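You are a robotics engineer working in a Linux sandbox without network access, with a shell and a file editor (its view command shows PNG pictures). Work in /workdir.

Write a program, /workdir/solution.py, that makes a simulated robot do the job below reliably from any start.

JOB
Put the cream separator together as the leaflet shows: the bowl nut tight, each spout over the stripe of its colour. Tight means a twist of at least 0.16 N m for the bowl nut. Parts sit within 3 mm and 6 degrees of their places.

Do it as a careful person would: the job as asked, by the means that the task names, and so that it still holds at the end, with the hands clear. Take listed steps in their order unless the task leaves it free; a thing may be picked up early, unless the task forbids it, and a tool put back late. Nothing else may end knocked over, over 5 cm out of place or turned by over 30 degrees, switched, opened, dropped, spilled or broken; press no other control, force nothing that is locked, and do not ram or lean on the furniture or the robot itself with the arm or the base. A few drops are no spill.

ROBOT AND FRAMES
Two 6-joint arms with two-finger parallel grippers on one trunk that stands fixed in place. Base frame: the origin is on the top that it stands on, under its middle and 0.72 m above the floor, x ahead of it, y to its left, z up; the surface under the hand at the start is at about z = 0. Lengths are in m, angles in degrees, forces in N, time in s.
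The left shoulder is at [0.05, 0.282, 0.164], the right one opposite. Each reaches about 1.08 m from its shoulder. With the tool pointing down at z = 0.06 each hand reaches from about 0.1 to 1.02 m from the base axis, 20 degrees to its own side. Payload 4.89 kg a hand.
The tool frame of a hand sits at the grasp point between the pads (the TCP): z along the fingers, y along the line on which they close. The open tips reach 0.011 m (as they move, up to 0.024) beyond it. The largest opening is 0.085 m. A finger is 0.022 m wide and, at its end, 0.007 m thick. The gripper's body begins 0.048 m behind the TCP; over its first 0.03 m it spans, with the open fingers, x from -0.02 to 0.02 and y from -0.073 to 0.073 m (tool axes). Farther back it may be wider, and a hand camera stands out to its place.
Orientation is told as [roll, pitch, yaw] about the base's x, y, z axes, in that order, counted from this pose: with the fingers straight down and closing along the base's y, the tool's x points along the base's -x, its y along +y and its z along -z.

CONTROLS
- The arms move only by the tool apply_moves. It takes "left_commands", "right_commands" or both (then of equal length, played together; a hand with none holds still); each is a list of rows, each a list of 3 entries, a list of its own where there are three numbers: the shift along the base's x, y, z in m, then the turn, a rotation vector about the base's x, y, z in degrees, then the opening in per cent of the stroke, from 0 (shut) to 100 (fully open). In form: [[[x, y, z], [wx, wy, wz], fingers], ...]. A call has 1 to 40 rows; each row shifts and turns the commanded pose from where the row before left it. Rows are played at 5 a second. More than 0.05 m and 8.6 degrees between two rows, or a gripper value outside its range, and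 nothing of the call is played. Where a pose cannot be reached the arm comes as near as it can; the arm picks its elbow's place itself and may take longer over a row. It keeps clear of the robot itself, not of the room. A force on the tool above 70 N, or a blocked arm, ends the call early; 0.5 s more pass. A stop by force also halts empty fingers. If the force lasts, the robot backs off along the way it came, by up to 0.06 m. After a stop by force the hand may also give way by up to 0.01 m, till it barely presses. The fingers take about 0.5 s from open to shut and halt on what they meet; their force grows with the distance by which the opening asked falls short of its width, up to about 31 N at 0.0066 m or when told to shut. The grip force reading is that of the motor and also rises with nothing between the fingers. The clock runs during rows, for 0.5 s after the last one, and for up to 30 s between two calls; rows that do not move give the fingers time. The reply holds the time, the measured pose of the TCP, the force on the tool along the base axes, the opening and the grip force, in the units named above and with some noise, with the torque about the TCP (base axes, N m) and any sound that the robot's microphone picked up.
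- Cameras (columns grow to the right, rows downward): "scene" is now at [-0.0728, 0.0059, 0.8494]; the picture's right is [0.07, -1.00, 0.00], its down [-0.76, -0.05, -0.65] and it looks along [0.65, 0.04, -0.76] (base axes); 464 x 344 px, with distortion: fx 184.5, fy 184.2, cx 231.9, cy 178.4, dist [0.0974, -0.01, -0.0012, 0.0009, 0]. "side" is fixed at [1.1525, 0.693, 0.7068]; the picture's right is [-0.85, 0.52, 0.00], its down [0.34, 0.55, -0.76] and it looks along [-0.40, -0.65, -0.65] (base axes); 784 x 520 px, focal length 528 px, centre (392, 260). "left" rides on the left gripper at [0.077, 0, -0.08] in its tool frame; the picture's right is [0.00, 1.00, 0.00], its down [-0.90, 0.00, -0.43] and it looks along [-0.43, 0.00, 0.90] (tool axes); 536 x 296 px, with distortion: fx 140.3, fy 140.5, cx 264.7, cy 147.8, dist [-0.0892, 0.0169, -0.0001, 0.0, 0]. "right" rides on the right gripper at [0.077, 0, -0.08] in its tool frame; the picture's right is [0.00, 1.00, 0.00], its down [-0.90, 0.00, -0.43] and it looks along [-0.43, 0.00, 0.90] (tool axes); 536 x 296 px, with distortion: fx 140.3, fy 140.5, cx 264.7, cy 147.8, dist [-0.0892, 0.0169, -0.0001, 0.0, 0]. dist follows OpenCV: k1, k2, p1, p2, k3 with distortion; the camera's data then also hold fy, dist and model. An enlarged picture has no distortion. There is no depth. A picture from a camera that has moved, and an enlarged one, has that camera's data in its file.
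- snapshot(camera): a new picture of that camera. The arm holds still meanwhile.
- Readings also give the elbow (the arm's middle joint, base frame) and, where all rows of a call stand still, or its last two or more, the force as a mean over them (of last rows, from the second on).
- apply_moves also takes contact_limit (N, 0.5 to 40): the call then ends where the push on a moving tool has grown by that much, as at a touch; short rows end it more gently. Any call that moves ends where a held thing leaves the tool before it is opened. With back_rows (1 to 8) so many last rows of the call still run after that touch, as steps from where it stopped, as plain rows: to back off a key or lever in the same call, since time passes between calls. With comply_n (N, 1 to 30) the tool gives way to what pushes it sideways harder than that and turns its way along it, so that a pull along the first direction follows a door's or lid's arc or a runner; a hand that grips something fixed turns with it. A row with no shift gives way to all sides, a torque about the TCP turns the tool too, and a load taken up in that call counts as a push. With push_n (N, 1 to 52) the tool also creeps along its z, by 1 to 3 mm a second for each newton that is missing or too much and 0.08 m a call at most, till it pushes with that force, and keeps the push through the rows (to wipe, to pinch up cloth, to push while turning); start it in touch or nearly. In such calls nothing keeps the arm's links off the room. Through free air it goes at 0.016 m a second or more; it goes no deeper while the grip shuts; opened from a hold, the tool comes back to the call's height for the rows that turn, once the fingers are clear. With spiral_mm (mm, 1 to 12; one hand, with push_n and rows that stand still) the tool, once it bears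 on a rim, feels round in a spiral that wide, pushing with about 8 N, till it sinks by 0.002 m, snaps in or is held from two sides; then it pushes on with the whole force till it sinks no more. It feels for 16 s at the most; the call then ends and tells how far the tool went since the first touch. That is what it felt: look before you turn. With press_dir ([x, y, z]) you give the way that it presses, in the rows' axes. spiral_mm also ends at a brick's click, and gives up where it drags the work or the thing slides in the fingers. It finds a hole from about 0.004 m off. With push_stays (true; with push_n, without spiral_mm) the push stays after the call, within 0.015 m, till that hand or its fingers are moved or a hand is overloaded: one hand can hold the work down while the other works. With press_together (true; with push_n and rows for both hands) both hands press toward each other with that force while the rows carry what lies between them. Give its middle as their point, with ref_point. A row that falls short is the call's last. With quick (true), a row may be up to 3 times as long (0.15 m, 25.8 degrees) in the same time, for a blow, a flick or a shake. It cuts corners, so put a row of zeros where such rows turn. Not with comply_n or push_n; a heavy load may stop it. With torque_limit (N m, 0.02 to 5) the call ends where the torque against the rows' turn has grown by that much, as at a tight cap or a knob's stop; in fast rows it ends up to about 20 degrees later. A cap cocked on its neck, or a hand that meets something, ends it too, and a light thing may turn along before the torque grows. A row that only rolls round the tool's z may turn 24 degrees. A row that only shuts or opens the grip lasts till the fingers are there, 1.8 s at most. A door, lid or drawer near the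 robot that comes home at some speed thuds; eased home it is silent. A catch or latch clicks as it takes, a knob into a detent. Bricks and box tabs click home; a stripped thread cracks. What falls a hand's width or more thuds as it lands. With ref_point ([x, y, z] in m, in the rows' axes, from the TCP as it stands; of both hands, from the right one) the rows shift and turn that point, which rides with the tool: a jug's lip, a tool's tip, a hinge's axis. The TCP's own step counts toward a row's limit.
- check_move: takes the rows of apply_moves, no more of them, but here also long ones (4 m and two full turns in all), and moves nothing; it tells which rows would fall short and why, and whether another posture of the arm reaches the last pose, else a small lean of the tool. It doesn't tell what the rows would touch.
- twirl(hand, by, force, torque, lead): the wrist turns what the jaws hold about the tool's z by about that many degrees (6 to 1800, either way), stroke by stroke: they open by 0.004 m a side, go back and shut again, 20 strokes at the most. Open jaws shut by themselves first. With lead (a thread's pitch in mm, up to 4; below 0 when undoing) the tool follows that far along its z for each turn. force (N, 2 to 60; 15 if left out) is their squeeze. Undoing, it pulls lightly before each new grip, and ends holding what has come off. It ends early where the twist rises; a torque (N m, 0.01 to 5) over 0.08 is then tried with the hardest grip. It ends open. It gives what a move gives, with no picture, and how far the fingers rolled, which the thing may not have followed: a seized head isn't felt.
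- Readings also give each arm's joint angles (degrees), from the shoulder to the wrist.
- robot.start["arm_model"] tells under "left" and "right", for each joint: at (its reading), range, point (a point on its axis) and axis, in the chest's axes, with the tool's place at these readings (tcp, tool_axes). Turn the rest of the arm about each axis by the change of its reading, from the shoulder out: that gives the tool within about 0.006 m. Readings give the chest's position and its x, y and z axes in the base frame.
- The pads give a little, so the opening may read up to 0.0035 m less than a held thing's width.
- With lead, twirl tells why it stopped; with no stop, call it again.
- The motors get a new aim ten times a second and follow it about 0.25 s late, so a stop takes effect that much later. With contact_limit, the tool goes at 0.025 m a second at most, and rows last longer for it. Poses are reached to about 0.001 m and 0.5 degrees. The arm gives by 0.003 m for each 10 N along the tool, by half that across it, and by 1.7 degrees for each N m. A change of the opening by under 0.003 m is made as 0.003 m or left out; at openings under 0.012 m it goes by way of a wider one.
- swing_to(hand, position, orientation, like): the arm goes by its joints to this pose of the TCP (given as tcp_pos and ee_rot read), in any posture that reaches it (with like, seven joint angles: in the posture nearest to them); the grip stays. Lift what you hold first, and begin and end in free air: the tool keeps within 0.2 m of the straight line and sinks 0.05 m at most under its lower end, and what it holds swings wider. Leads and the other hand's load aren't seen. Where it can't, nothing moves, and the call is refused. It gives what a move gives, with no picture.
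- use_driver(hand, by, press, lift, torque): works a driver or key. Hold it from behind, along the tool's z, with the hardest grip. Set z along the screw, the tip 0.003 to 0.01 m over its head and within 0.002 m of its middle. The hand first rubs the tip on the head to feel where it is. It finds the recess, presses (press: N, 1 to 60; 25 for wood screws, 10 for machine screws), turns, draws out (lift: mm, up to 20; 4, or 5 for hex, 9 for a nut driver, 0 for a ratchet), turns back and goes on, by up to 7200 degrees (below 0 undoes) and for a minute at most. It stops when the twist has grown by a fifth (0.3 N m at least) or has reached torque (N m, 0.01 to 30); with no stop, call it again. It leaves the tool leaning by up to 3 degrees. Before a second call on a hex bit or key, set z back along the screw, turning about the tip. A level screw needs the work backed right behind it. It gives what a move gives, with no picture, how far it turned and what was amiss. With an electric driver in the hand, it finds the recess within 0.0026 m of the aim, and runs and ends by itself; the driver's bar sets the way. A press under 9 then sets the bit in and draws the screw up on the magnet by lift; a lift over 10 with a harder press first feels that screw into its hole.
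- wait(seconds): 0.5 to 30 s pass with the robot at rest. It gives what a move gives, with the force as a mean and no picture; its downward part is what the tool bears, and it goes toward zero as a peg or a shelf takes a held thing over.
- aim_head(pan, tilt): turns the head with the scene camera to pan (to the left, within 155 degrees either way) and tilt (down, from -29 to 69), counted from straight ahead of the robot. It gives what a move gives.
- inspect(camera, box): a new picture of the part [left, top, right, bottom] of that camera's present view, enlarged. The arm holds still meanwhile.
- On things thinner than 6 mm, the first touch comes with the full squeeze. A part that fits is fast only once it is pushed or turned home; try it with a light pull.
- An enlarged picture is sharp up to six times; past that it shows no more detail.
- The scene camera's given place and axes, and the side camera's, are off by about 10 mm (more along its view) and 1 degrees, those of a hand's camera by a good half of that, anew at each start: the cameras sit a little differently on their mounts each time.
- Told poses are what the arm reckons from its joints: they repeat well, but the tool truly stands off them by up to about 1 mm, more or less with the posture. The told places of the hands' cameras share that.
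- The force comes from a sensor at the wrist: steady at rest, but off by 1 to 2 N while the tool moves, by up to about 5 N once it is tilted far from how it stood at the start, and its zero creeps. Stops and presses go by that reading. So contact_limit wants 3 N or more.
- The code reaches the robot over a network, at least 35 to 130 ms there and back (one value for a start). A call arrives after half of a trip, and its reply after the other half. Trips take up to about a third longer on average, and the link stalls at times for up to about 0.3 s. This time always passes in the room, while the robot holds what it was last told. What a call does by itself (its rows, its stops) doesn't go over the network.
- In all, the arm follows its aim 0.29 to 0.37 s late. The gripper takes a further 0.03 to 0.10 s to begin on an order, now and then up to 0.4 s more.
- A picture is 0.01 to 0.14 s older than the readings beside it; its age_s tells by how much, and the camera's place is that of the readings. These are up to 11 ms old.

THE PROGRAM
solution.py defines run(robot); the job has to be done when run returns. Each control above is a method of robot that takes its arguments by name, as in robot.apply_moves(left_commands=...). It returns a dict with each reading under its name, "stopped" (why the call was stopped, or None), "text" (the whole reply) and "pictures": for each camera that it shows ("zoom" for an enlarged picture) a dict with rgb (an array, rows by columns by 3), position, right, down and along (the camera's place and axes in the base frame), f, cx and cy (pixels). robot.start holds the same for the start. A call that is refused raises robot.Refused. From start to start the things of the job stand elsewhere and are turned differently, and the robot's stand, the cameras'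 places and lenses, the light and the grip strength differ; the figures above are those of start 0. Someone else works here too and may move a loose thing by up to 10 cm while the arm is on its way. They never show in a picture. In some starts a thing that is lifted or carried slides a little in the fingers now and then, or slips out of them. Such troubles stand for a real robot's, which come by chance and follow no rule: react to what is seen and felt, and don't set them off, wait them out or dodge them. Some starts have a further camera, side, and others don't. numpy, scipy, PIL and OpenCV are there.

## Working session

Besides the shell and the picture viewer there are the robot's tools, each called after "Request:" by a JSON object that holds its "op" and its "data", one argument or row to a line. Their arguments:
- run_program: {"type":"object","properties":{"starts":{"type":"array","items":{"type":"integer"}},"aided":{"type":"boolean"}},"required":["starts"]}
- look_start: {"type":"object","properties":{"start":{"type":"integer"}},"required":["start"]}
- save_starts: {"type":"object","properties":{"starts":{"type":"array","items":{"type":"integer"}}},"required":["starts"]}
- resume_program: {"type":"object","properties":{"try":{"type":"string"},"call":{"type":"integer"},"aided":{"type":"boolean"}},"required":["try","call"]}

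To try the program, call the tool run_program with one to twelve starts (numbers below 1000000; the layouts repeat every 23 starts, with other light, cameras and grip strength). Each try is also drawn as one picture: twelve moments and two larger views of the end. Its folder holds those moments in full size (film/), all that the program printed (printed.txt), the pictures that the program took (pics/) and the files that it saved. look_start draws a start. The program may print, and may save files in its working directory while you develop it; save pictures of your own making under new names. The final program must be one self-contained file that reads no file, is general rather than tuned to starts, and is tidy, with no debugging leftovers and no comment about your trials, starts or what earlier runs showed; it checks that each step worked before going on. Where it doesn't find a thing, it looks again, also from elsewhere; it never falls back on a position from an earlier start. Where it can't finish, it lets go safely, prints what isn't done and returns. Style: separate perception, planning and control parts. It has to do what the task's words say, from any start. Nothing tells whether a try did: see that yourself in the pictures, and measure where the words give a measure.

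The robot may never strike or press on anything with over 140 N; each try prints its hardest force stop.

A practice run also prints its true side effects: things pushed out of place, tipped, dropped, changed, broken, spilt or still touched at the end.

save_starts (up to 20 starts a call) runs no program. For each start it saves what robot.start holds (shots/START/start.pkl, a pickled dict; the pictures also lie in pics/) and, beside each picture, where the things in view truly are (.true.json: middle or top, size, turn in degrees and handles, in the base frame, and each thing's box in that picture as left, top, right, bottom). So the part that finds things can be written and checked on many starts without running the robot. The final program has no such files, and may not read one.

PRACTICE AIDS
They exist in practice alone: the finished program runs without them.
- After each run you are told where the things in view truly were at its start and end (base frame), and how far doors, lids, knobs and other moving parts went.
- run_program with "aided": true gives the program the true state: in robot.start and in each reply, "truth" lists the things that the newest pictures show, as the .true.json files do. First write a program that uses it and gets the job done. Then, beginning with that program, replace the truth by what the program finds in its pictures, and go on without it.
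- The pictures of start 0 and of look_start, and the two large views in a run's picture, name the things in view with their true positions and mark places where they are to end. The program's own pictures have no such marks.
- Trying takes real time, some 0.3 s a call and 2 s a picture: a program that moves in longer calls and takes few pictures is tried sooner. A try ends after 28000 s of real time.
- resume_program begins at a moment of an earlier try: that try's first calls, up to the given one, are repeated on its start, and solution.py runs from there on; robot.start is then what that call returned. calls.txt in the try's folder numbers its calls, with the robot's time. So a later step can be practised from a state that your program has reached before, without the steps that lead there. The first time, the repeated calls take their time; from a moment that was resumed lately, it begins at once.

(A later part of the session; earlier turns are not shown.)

View /workdir/tmp/a.png

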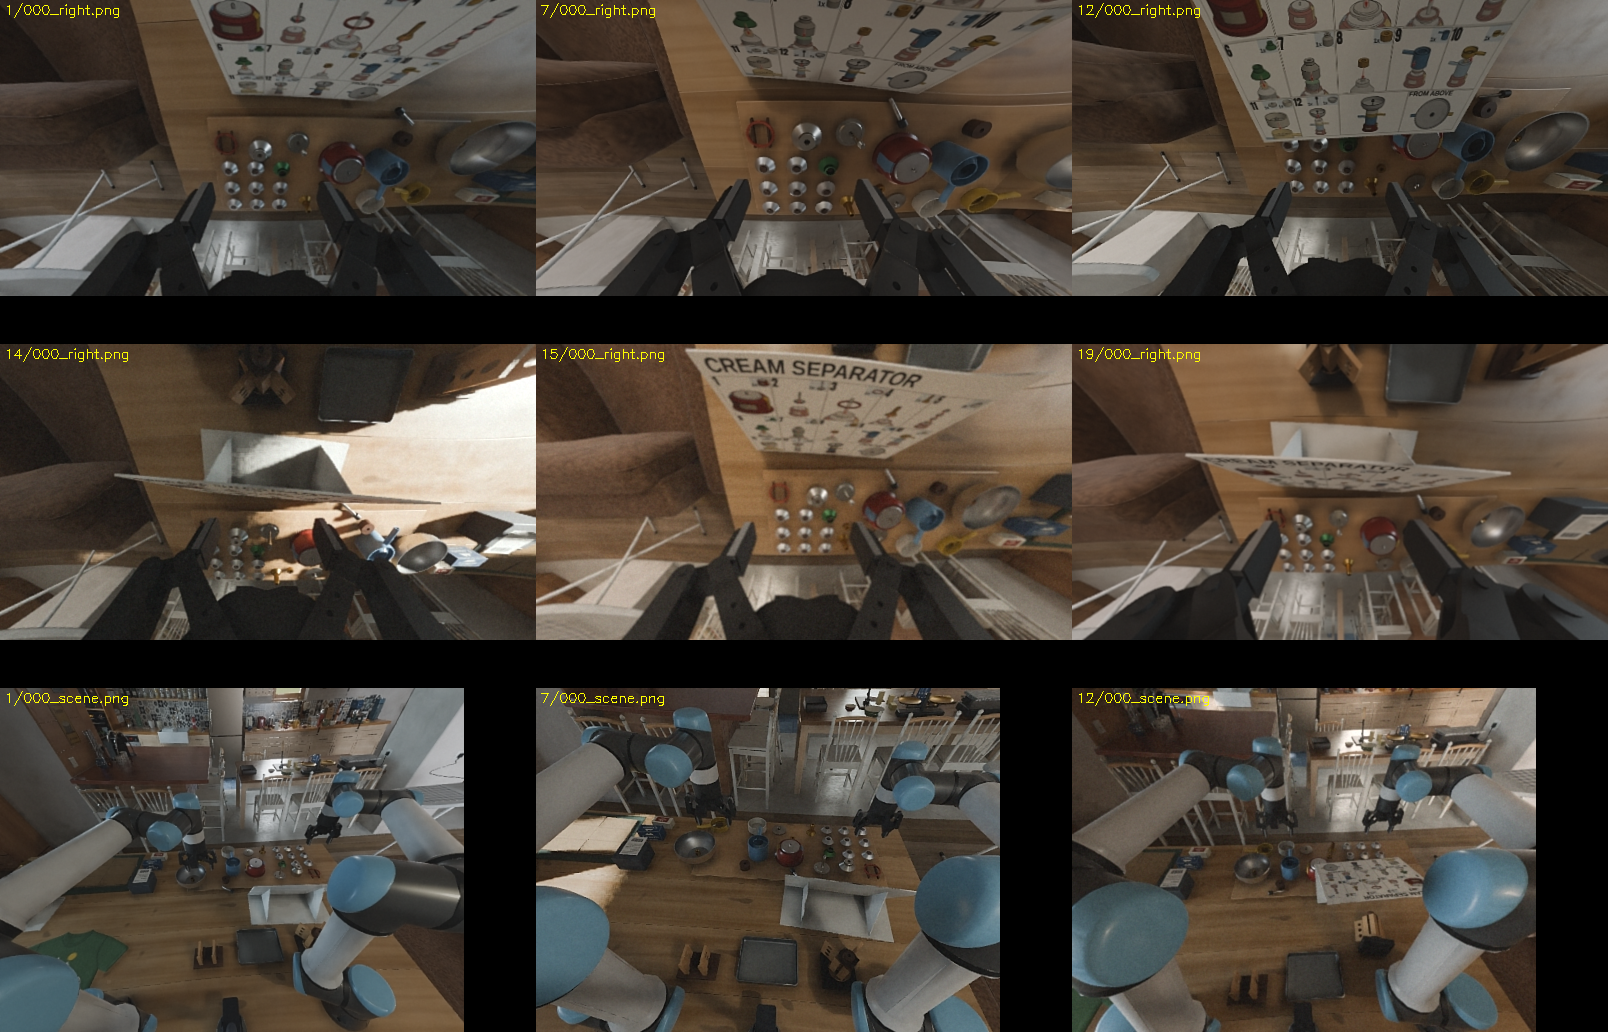

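```bash
cd /workdir; ls -la . src dev runs tmp | head -120
```

```text
.:
total 48
drwxr-xr-x  9 agent agent 4096 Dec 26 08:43 .
drwxr-xr-x 22 root  root  4096 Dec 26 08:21 ..
drwxr-xr-x  3 agent agent 4096 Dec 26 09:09 dev
-rw-r--r--  1 agent agent  668 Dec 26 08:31 m.py
drwxr-xr-x  2 agent agent 4096 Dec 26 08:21 pics
drwxr-xr-x  7 agent agent 4096 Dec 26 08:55 runs
drwxr-xr-x 21 agent agent 4096 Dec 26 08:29 shots
-rw-r--r--  1 agent agent 1980 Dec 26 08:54 solution.py
drwxr-xr-x  2 agent agent 4096 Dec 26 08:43 src
drwxr-xr-x  3 agent agent 4096 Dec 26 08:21 start0
drwxr-xr-x  2 agent agent 4096 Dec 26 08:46 tmp

dev:
total 56
drwxr-xr-x 3 agent agent 4096 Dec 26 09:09 .
drwxr-xr-x 9 agent agent 4096 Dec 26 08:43 ..
drwxr-xr-x 2 agent agent 4096 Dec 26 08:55 __pycache__
-rw-r--r-- 1 agent agent 3788 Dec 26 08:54 base.py
-rw-r--r-- 1 agent agent 1066 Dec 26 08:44 g1.py
-rw-r--r-- 1 agent agent  979 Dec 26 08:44 g2.py
-rw-r--r-- 1 agent agent 2119 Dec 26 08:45 g3.py
-rw-r--r-- 1 agent agent 1640 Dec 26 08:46 g4.py
-rw-r--r-- 1 agent agent 6316 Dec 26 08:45 geo.py
-rw-r--r-- 1 agent agent  584 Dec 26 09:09 l1.py
-rwxr-xr-x 1 agent agent   65 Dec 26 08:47 last.sh
-rw-r--r-- 1 agent agent  968 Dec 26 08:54 mont.py
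-rw-r--r-- 1 agent agent 1614 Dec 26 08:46 prof0.py

runs:
total 28
drwxr-xr-x 7 agent agent 4096 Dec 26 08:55 .
drwxr-xr-x 9 agent agent 4096 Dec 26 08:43 ..
drwxr-xr-x 4 agent agent 4096 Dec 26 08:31 002_start0
drwxr-xr-x 4 agent agent 4096 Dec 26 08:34 003_start0
drwxr-xr-x 4 agent agent 4096 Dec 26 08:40 004_start0
drwxr-xr-x 4 agent agent 4096 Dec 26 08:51 005_start0
drwxr-xr-x 4 agent agent 4096 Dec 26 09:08 006_start0

src:
total 28
drwxr-xr-x 2 agent agent 4096 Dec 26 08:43 .
drwxr-xr-x 9 agent agent 4096 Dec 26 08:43 ..
-rw-r--r-- 1 agent agent  138 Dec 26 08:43 00_head.py
-rw-r--r-- 1 agent agent 5650 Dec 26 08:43 10_geometry.py
-rw-r--r-- 1 agent agent 8085 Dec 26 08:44 30_vision.py

tmp:
total 5252
drwxr-xr-x 2 agent agent    4096 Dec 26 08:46 .
drwxr-xr-x 9 agent agent    4096 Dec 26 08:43 ..
-rw-r--r-- 1 agent agent 2169470 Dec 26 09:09 a.png
-rw-r--r-- 1 agent agent 3183733 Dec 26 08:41 b.png
-rw-r--r-- 1 agent agent     507 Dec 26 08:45 mm.pkl
-rw-r--r-- 1 agent agent     507 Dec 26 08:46 mm0.pkl
-rw-r--r-- 1 agent agent     288 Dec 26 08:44 mr.pkl
```

```bash
cd /workdir; cat src/00_head.py src/10_geometry.py src/30_vision.py
```

```text
"""Puts a cream separator together with a two-armed robot."""

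import cv2
import numpy as np
from scipy.spatial.transform import Rotation
# --------------------------------------------------------------------------- geometry

MM = 0.001
UP = np.array([0.0, 0.0, 1.0])


def unit(v):
    return v / np.linalg.norm(v, axis=-1, keepdims=True)


def turn(axis, degrees):
    return Rotation.from_euler(axis, degrees, degrees=True).as_matrix()


def spin(vector):
    """The rotation matrix of a rotation vector in radians."""
    return Rotation.from_rotvec(vector).as_matrix()


def between(a, b):
    """The shortest rotation that takes direction a to direction b."""
    return Rotation.align_vectors([b], [a])[0].as_matrix()


def angle(a, b):
    return float(np.degrees(np.arccos(np.clip(unit(a) @ unit(b), -1, 1))))


def wrap(degrees):
    return (degrees + 180) % 360 - 180


def heading(v):
    return float(np.degrees(np.arctan2(v[1], v[0])))


def level(degrees):
    """The level unit vector with that heading."""
    return np.array([np.cos(np.radians(degrees)), np.sin(np.radians(degrees)), 0.0])


def gap(a, b):
    """The distance between two points as seen from above."""
    return float(np.hypot(a[0] - b[0], a[1] - b[1]))


class Pose:
    """A place p and the axes R (as columns) of a frame."""

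    def __init__(self, p=(0, 0, 0), R=None):
        self.p = np.array(p, float)
        self.R = np.eye(3) if R is None else np.array(R, float)

    def __mul__(self, other):
        return Pose(self.p + self.R @ other.p, self.R @ other.R)

    def inverse(self):
        return Pose(-self.R.T @ self.p, self.R.T)

    def out(self, points):
        return np.asarray(points) @ self.R.T + self.p

    def into(self, points):
        return (np.asarray(points) - self.p) @ self.R

    def shifted(self, shift):
        return Pose(self.p + shift, self.R)

    def raised(self, height):
        return self.shifted(UP * height)

    @property
    def axis(self):
        return self.R[:, 2]

    @property
    def tilt(self):
        return angle(self.axis, UP)

    @property
    def yaw(self):
        return heading(self.R[:, 0])


class Lathe:
    """A turned solid. Its outline is (radius, height) in mm, counter-clockwise; a third entry 0
    marks a corner that shows no edge."""

    def __init__(self, outline):
        self.corners = np.array([c[:2] for c in outline], float) * MM
        self.sharp = np.array([len(c) == 2 and c[0] > 0 for c in outline])
        self.sides = np.roll(self.corners, -1, axis=0) - self.corners
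        self.normals = unit(self.sides)[:, ::-1] * [1, -1]
        self.real = self.corners[:, 0] + np.roll(self.corners[:, 0], -1) > 0

    @staticmethod
    def _round(rz, phi):
        rz = np.broadcast_to(rz, (len(phi), 2))
        return np.column_stack([rz[:, 0] * np.cos(phi), rz[:, 0] * np.sin(phi), rz[:, 1]])

    def edges(self, eye, spacing):
        """Points on the rims and on the outline as seen from eye, with tangents and normals."""
        found = []
        for k in np.flatnonzero(self.sharp):
            count = max(10, int(2 * np.pi * self.corners[k, 0] / spacing))
            phi = (np.arange(count) + 0.37 * k) * 2 * np.pi / count
            found.append((self._round(self.corners[k], phi), self._round((1, 0), phi + np.pi / 2),
                          self._round(unit(self.normals[k] + self.normals[k - 1]), phi)))
        for k in np.flatnonzero(self.real):
            corner, side, normal = self.corners[k], self.sides[k], self.normals[k]
            count = int(np.linalg.norm(side) / spacing)
            reach = normal[0] * np.hypot(eye[0], eye[1])
            need = normal[0] * corner[0] - normal[1] * (eye[2] - corner[1])
            if count and abs(need) < abs(reach):
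                along = corner + side * (np.arange(count)[:, None] + 0.5) / count
                for sign in (-1, 1):
                    phi = np.full(count, np.arctan2(eye[1], eye[0]) + sign * np.arccos(need / reach))
                    found.append((self._round(along, phi), self._round(unit(side), phi), self._round(normal, phi)))
        return [np.vstack(column) for column in zip(*found)] if found else [np.zeros((0, 3))] * 3

    def surface(self, spacing):
        """Points spread evenly over the surface, with their normals."""
        found = []
        for k in np.flatnonzero(self.real):
            rows = max(1, round(np.linalg.norm(self.sides[k]) / spacing))
            for row in range(rows):
                rz = self.corners[k] + self.sides[k] * (row + 0.5) / rows
                count = max(4, int(2 * np.pi * rz[0] / spacing))
                phi = (np.arange(count) + 0.37 * row) * 2 * np.pi / count
                found.append((self._round(rz, phi), self._round(self.normals[k], phi)))
        return [np.vstack(column) for column in zip(*found)]

    def hides(self, points, eye):
        """Whether the solid lies between each point and the eye."""
        ray = eye - points
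        (r0, z0), (dr, dz) = self.corners[self.real].T, self.sides[self.real].T
        dz = np.where(np.abs(dz) < 1e-6, 1e-6, dz)
        share0, share1 = (points[:, 2:] - z0) / dz, ray[:, 2:] / dz
        wide0, wide1 = r0 + dr * share0, dr * share1
        a = (ray[:, :2] ** 2).sum(1, keepdims=True) - wide1 ** 2
        b = (ray[:, :2] * points[:, :2]).sum(1, keepdims=True) - wide0 * wide1
        c = (points[:, :2] ** 2).sum(1, keepdims=True) - wide0 ** 2
        hidden = np.zeros(len(points), bool)
        with np.errstate(invalid="ignore", divide="ignore"):
            root = np.sqrt(b * b - a * c)
            for t in ((-b - root) / a, (-b + root) / a):
                share = share0 + t * share1
                hidden |= ((t > 0) & (t < 1) & (share >= 0) & (share <= 1)).any(1)
        return hidden
# --------------------------------------------------------------------------- perception: pictures and fits

def finger_reach(width):
    """How far the finger tips stand out beyond the TCP at an opening."""
    return float(np.sqrt(0.05715 ** 2 - (width / 2 - 0.0052) ** 2) - 0.0321)


def finger_boxes(width):
    """Boxes (low corner, high corner) in the tool frame that cover the gripper."""
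    tip, half = finger_reach(width), width / 2
    one = [((-0.0125, half - 0.0012, tip - 0.042), (0.0125, half + 0.0095, tip + 0.0015)),
           ((-0.009, half, tip - 0.042), (0.009, half + 0.014, tip - 0.014)),
           ((-0.021, min(half - 0.004, 0.012), -0.08), (0.021, half + 0.04, tip - 0.036))]
    other = [((lo[0], -hi[1], lo[2]), (hi[0], -lo[1], hi[2])) for lo, hi in one]
    return np.array(one + other + [((-0.023, -0.045, -0.08), (0.023, 0.045, -0.047))])


def sample(image, uv):
    """The image's values at the pixels uv (any leading shape)."""
    flat = uv.reshape(-1, 2).astype(np.float32)
    count, columns = len(flat), 4096
    if count > columns:
        flat = np.pad(flat, ((0, -count % columns), (0, 0))).reshape(-1, columns, 2)
    else:
        flat = np.pad(flat, ((0, 1), (0, 0)))[None]
    values = cv2.remap(image, flat, None, cv2.INTER_LINEAR, borderMode=cv2.BORDER_CONSTANT)
    return values.reshape(-1, *image.shape[2:])[:count].reshape(uv.shape[:-1] + image.shape[2:])


class View:
    """An undistorted picture with its camera, and the hand that carries the camera."""

    def __init__(self, picture, mount=None, tool=None, width=0.085):
        self.rgb = np.asarray(picture["rgb"])[..., :3].astype(np.float32)
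        axes = np.column_stack([picture["right"], picture["down"], picture["along"]])
        self.told = Pose(picture["position"], Rotation.from_matrix(axes).as_matrix())
        self.f, self.centre = picture["f"], np.array([picture["cx"], picture["cy"]]) - 0.5
        self.size = np.array(self.rgb.shape[1::-1])
        self.camera = self.told * (mount or Pose())
        self.tool, self.width = tool, width
        self._slopes, self._fields = None, {}

    def project(self, points):
        q = self.camera.into(points)
        return q[..., :2] / np.maximum(q[..., 2:], 1e-3) * self.f + self.centre

    def pixel_size(self, point):
        return max(self.camera.into(point)[2], 0.02) / self.f

    def shows(self, points, margin=3):
        """Whether the points lie in the picture and are not behind the fingers."""
        uv = self.project(points)
        shown = ((uv >= margin) & (uv < self.size - margin)).all(1) & (self.camera.into(points)[:, 2] > 0.02)
        if self.tool is not None and shown.any():
            eye = self.tool.into(self.camera.p)
            ray = self.tool.into(points[shown]) - eye
            t = (finger_boxes(self.width) - eye)[None] / np.where(ray == 0, 1e-9, ray)[:, None, None, :]
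            enter, leave = t.min(2).max(2), t.max(2).min(2)
            shown[shown] = ~((enter < leave) & (enter > 0) & (enter < 1)).any(1)
        return shown

    @property
    def slopes(self):
        """Slopes of brightness and of two colour differences, along columns and along rows."""
        if self._slopes is None:
            log = np.log(self.rgb + 12)
            grey = cv2.GaussianBlur(log.mean(2), (0, 0), 0.8)
            hues = cv2.GaussianBlur(np.diff(log, axis=2), (0, 0), 1.1) * 1.5
            planes = np.dstack([grey, hues])
            self._slopes = [cv2.Scharr(planes, cv2.CV_32F, *way, scale=1 / 32) for way in ((1, 0), (0, 1))]
            strength = np.sqrt(sum((s ** 2).sum(2) for s in self._slopes))
            self.noise = max(0.004, float(np.percentile(strength[::3, ::3], 35)))
        return self._slopes

    def field(self, blur):
        """How clearly an edge runs through each pixel, as cosine and sine of twice its normal's angle."""
        blur = max(0.5, round(blur * 2) / 2)
        if blur not in self._fields:
            gx, gy = self.slopes
            xx, yy, xy = (gx * gx).sum(2), (gy * gy).sum(2), (gx * gy).sum(2)
            raw = np.dstack([xx - yy, 2 * xy]) / (xx + yy + (4 * self.noise) ** 2)[..., None]
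            self._fields[blur] = cv2.GaussianBlur(raw, (0, 0), blur)
        return self._fields[blur]

    def normals(self, points, tangents):
        along = unit(self.project(points + tangents * 1e-4) - self.project(points) + 1e-12)
        return along[:, ::-1] * [1, -1]

    def visible(self, points, normals, solids):
        """Whether the points can be seen past the solids, given as (shape, pose)."""
        seen = self.shows(points)
        lifted = points + normals * 0.00008
        for shape, pose in solids:
            for lathe, place in shape.pieces:
                if seen.any():
                    frame = pose * place
                    seen[seen] = ~lathe.hides(frame.into(lifted[seen]), frame.into(self.camera.p))
        return seen

    def edges(self, shape, pose, spacing, others=()):
        """The points and tangents of the edges of a shape that this picture should show."""
        found = []
        for lathe, place in shape.pieces:
            frame = pose * place
            points, tangents, normals = lathe.edges(frame.into(self.camera.p), spacing)
            found.append((frame.out(points), tangents @ frame.R.T, normals @ frame.R.T))
        points, tangents, normals = (np.vstack(column) for column in zip(*found))
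        seen = self.visible(points, normals, [(shape, pose), *others])
        return points[seen], tangents[seen]

    def colours(self, shape, pose, others=()):
        """The colours of the picture where it should show the shape's surface."""
        points, normals = pose.out(shape.skin[0]), shape.skin[1] @ pose.R.T
        facing = (unit(self.camera.p - points) * normals).sum(1) > 0.3
        points, normals = points[facing], normals[facing]
        return sample(self.rgb, self.project(points[self.visible(points, normals, [(shape, pose), *others])]))

    def agreement(self, points, tangents, blur, shifts=np.zeros((1, 3))):
        """For each shift and each edge point, how clearly the picture has that edge there (-1 to 1)."""
        n = self.normals(points, tangents)
        doubled = np.column_stack([n[:, 0] ** 2 - n[:, 1] ** 2, 2 * n[:, 0] * n[:, 1]]).astype(np.float32)
        q = self.camera.into(points).astype(np.float32)[None] + (shifts @ self.camera.R).astype(np.float32)[:, None]
        uv = q[..., :2] * (self.f / np.maximum(q[..., 2:], 1e-3)) + self.centre.astype(np.float32)
        return np.einsum("knc,nc->kn", sample(self.field(blur), uv), doubled)

    def offsets(self, points, tangents, span):
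        """For each edge point the distance in pixels to the picture's edge within span, how sure that
        is, and the change of that distance with the point's place."""
        uv, n = self.project(points), self.normals(points, tangents)
        steps = np.arange(-span, span + 0.01, 0.5)
        line = uv[:, None] + steps[:, None] * n[:, None]
        strip = line[:, :, None] + np.array([-1.5, 0, 1.5])[:, None] * (n[:, ::-1] * [1, -1])[:, None, None]
        gx, gy = (sample(s, strip).mean(2) for s in self.slopes)
        nx, ny = n[:, 0, None, None], n[:, 1, None, None]
        across = np.linalg.norm(gx * nx + gy * ny, axis=2)
        aslant = np.linalg.norm(gx * ny - gy * nx, axis=2)[:, 1:-1]
        left, middle, right = across[:, :-2], across[:, 1:-1], across[:, 2:]
        sure = middle ** 2 / (middle ** 2 + (3 * self.noise) ** 2)
        sure *= (middle >= left) & (middle > right) & (aslant < 0.6 * middle)
        best = np.argmax(sure * middle ** 0.25 * np.exp(-(steps[1:-1] / span) ** 2), axis=1)
        left, middle, right, sure = (a[np.arange(len(best)), best] for a in (left, middle, right, sure))
        offset = steps[1:-1][best] + 0.25 * (left - right) / np.minimum(left - 2 * middle + right, -1e-9)
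        q = self.camera.into(points)
        slope = np.column_stack([n, -(n * q[:, :2]).sum(1) / q[:, 2]]) * self.f / q[:, 2:]
        return np.where(sure > 0, offset, 0), sure, slope @ self.camera.R.T
```

```bash
cd /workdir; cat dev/base.py dev/prof0.py dev/mont.py; cat solution.py
```

```text
import numpy as np, cv2, pickle, time
from scipy.spatial.transform import Rotation as Rot
R0=np.diag([-1.,1,-1])
def rot(axis,deg): return Rot.from_euler(axis,deg,degrees=True).as_matrix()
def tool(yaw=0,pitch=0,roll=0):
    "pitch>0: fingers lean away from the camera"
    return rot('z',yaw)@rot('y',-pitch)@rot('x',roll)@R0
CAM_P=np.array([0.077,0,-0.08])
class Rig:
    def __init__(s,robot):
        s.robot=robot; s.r=dict(robot.start if 'left_tcp_pos' in robot.start else robot.wait(seconds=.5)); s.g={'left':100,'right':100}; s.log=[]; s.aim={}
        s.lens={h:robot.start['pictures'][h] for h in ('left','right')} if 'left' in robot.start.get('pictures',{}) else None
        if s.lens is None: s.lens={h:robot.snapshot(camera=h)['pictures'][h] for h in ('left','right')}
        p=s.lens['left']; Rc=np.column_stack([p['right'],p['down'],p['along']]); P,R=s.pose('left')
        s.cR=R.T@Rc; s.cP=R.T@(p['position']-P)
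    def pose(s,h): return np.array(s.r[h+'_tcp_pos']), Rot.from_euler('xyz',s.r[h+'_ee_rot'],degrees=True).as_matrix()@R0
    def call(s,name,**k):
        r=getattr(s.robot,name)(**k); s.r.update(r)
        for l in r['text'].split('\n'):
            if not l.startswith(('left_','right_','time','chest','head','left joints','right joints')): print('  >',l[:260])
        if 0: print('STOP',r['stopped'][:90])
        return r
    def go(s,h,p=None,R=None,g=None,step=0.045,hold=0,**k):
        P,R1=s.aim.get(h) or s.pose(h); p=P if p is None else np.array(p,float); R=R1 if R is None else R
        if g is not None: s.g[h]=g
        w=Rot.from_matrix(R@R1.T).as_rotvec(degrees=True); d=p-P
        n=int(max(1,np.ceil(np.linalg.norm(d)/step),np.ceil(np.linalg.norm(w)/8.5)))
        rows=[[(d/n).tolist(),(w/n).tolist(),s.g[h]]]*n+[[[0,0,0],[0,0,0],s.g[h]]]*hold
        for i in range(0,len(rows),40):
            r=s.call('apply_moves',**{h+'_commands':rows[i:i+40]},**k)
            if r['stopped']: break
        s.aim[h]=(p,R)
        if r['stopped']: s.aim[h]=(P+d*((s.pose(h)[0]-P)@d)/max(d@d,1e-12),R)
        if 'push_n' in k or 'comply_n' in k: s.aim[h]=None
        return r
    def show(s,h,tag=''):
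        r=s.r; print(tag,'t',r['time'],'p',r[h+'_tcp_pos'],'rot',r[h+'_ee_rot'],'F',r[h+'_contact_force'],'M',r[h+'_moment'],'w',r[h+'_gripper_width'],'gf',r[h+'_grasp_force'],r.get('sound',''))
    def look(s,h,c,rad,tag='',hgt=None):
        P,R=s.pose(h); C=P+R@s.cP; Rc=R@s.cR; L=s.lens[h]
        hgt=rad if hgt is None else hgt
        a=np.linspace(0,2*np.pi,16); pts=np.vstack([np.c_[rad*np.cos(a),rad*np.sin(a),a*0+z] for z in(-hgt,hgt)])+c
        q=(pts-C)@Rc
        q=q[q[:,2]>0.02]
        if not len(q): return
        x=q[:,:2]/q[:,2:]; r2=np.minimum((x**2).sum(1,keepdims=True),5); k=L['dist']
        uv=x*(1+k[0]*r2+k[1]*r2**2)*L['f']+[L['cx'],L['cy']]
        lo=np.clip(uv.min(0)-3,0,[536,296]);hi=np.clip(uv.max(0)+3,0,[536,296])
        if (hi-lo).min()<10: return
        z=s.robot.inspect(camera=h,box=[int(lo[0]),int(lo[1]),int(hi[0]),int(hi[1])])
        pic=z['pictures']['zoom']; s.log.append(dict(tag=tag,hand=h,pic=pic,tcp=(P,R),w=s.r[h+'_gripper_width'],truth=z.get('truth'))); return pic
    def side(s,c,rad,tag=''):
        L=s.sidecam=getattr(s,'sidecam',None) or s.robot.start['pictures'].get('side') or s.robot.snapshot(camera='side')['pictures']['side']
        Rc=np.column_stack([L['right'],L['down'],L['along']]); q=(np.array(c)-L['position'])@Rc
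        uv=q[:2]/q[2]*L['f']+[L['cx'],L['cy']]; m=rad/q[2]*L['f']+10
        z=s.robot.inspect(camera='side',box=[int(max(0,uv[0]-m)),int(max(0,uv[1]-m)),int(min(784,uv[0]+m)),int(min(520,uv[1]+m))])
        s.log.append(dict(tag=tag,hand='side',pic=z['pictures']['zoom'],truth=z.get('truth')))
    def save(s): pickle.dump(s.log,open('log.pkl','wb'))
prof=dict(
 disc=[([(11.6,16.5),(11.6,14.5,0),(26,0,0),(29,0),(29,2),(16.5,16.5)],Pose())],
 foot=[([(0,0),(15,0,0),(15,10,0),(36,11),(36,15.6),(29,15.6,0),(29,17.7),(27,19.7),(5.8,19.7,0),(5.8,80.7),(6,93,0),(5,96),(0,96)],Pose())],
 dist=[([(6.5,0,0),(26,0),(26,2),(16.3,15),(11,15,0),(11,52,0),(9,58),(6.5,58)],Pose())],
 hood=[([(33,0,0),(35.5,0),(35.5,34.5),(19.5,51.5),(19.5,62.7),(18.5,63.7),(6.8,63.7),(6.8,60,0),(17,60,0),(17,50,0),(33,33,0)],Pose())],
 green=[([(26,0,0),(29,0),(29,2),(16.5,16.5),(14.8,16.5,0),(14.8,27),(11.6,27),(11.6,14.5,0)],Pose())],
 ring=[([(30,0),(35.5,0),(35.5,4.8),(30,4.8)],Pose())],
 nut=[([(6.3,0),(14.7,0),(14.7,13.2),(6.3,13.2)],Pose())],
 base=[([(0,0),(70,0),(70,10),(62.3,13.8,0),(62,58,0),(57.5,66.5,0),(54,70.2),(44.4,70.2,0),(44.4,73,0),(42,76.3),(4.5,76.3,0),(4.5,85.7,0),(2.5,89.7,0),(0,90.5)],Pose())],
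 blue=[([(45,0,0),(48.5,0),(48.5,86),(45,86),(45,64,0),(40,64,0),(24.3,83),(24.3,80,0),(40,61,0),(45,61,0)],Pose()),([(0,0),(9.5,0,0),(9.5,70),(0,70)],tubepose(47,73,8))],
 yellow=[([(44,0,0),(44,6,0),(48.5,6),(48.5,32),(45,32),(45,10,0),(38,10,0),(20,26),(20,23,0),(38,7,0),(41,7,0),(41,0,0)],Pose()),([(0,0),(9.5,0,0),(9.5,80),(0,80)],tubepose(47,20,8))],
 chamber=[([(0,0),(44,0,0),(44,6.5,0),(48.5,6.5),(48.5,44.5),(45,44.5),(45,11),(0,11)],Pose())],
 float=[([(0,0),(39,0),(39,11),(8,13.5),(8,27),(5.8,29),(0,29)],Pose())],
 tank=[([(0,0),(44,0,0),(44,7,0),(52,7,0),(75,25,0),(88,45,0),(92,80),(88.5,80),(85,47,0),(72,27,0),(48.5,11),(11,11,0),(11,33.5),(6.5,33.5),(6.5,11,0),(0,11)],Pose())],
 stand=[([(5.8,0,0),(24,0),(24,28.2),(5.8,28.2)],Pose())],
)
import pickle,sys,cv2,numpy as np
def mont(ims,out,cols=3,W=None):
    ims=[cv2.resize(i,(443,294),interpolation=cv2.INTER_AREA) if i.shape[0]==520 else i for i in ims]
    H=max(i.shape[0] for i in ims);W=max(i.shape[1] for i in ims)
    rows=(len(ims)+cols-1)//cols
    o=np.zeros((rows*H,cols*W,3),np.uint8)
    for k,i in enumerate(ims):
        r,c=divmod(k,cols);o[r*H:r*H+i.shape[0],c*W:c*W+i.shape[1]]=i
    cv2.imwrite(out,o)
def lab(rgb,t,gamma=1):
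    im=np.ascontiguousarray(rgb[...,::-1])
    if gamma!=1: im=(255*(im/255.)**gamma).astype(np.uint8)
    cv2.putText(im,str(t),(4,14),0,0.5,(0,255,255),1); return im
if __name__=='__main__':
    L=pickle.load(open(sys.argv[1],'rb')); sel=sys.argv[3:]
    ims=[lab(e['pic']['rgb'],f"{i} {e['tag']}",.75) for i,e in enumerate(L) if (e['tag'] in sel and e['hand']!='side') or (e['hand']=='side' and 'side:'+e['tag'] in sel) or str(i) in sel or sel==['all']]
    mont(ims,'/workdir/tmp/a.png',int(sys.argv[2]))
import sys; sys.path.insert(0,'/workdir/dev')
from base import *
def reach(w): return np.sqrt(0.05715**2-(w/2-0.0052)**2)-0.0321
def run(robot):
    g=Rig(robot); h='right'; A=np.array
    B=A([.7212,-.0106,0]); U=A([0,0,1.])
    # ring
    R=tool(0,-30); G=A([-.005,0,reach(.069)-.006]); off=R@G
    c=A([.6564,-.3855,.0244])
    g.go(h,c+U*.2,tool(0)); g.go(h,c-off+U*.06,R); g.go(h,c-off,step=.02,hold=1); g.show(h,'ring')
    for o in (82,78):
        g.go(h,g=o); g.show(h,o)
    g.go(h,c-off+U*.05,step=.02); g.show(h,'lift'); g.look(h,c+U*.05,.04,'ring',.005)
    g.go(h,c-off+U*.18); g.go(h,B+U*.204-off,hold=1); g.go(h,B+U*.115-off,step=.02,hold=1); g.show(h,'low');g.look(h,B+U*.11,.04,'ring',.01); g.side(B+U*.14,.06,'ring')
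    g.go(h,B+U*.102-off,step=.002,contact_limit=3); g.show(h,'down')
    g.go(h,g=95); g.go(h,B+U*.22-off,step=.03); g.side(B+U*.11,.04,'ring')
    def pp(name,c,zg,open_,grip,zseat,zc=.2,extra=.003,rel=None,rad=.04,lim=4):
        c=A(c)
        g.go(h,A([c[0],c[1],.23]),tool(0),g=open_); g.go(h,c+U*(zg+.03)); g.go(h,c+U*zg,step=.015,hold=1); g.go(h,g=grip); g.show(h,name+' grip')
        g.go(h,A([c[0],c[1],zc+zg]),step=.03); g.go(h,B+U*(zc+zg),hold=2); g.show(h,'over'); g.look(h,B+U*(zc+.01),rad,name,.015)
        g.go(h,B+U*(zseat+zg-extra),step=.005,contact_limit=lim); g.show(h,'down'); print('bottom z',g.pose(h)[0][2]-zg)
        if rel is None: rel=open_
        if rel>=0:
            g.go(h,g=rel); g.go(h,B+U*.24,step=.03); g.side(B+U*.14,.05,name)
    pp('dist',[.8223,-.125,.01],.058,50,0,.1057,.19)
    for x,y in [(.751,-.2955),(.751,-.3855),(.836,-.2055),(.836,-.2955),(.836,-.3855),(.921,-.2055),(.921,-.2955),(.921,-.3855)]:
        pp('disc',[x+.0004,y,.022],.016,85,55,.126,.19,0)
    pp('green',[.7514,-.2055,.022],.0245+.018,60,0,.122,.19)
    pp('hood',[.6563,-.2706,.01],.0235+.054,70,0,.1064,.19)
    pp('nut',[.8803,-.0548,.01],.0245+.002,60,0,.17,.19,rel=-1,rad=.02)
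    g.side(B+U*.18,.03,'nut')
    g.save()
```

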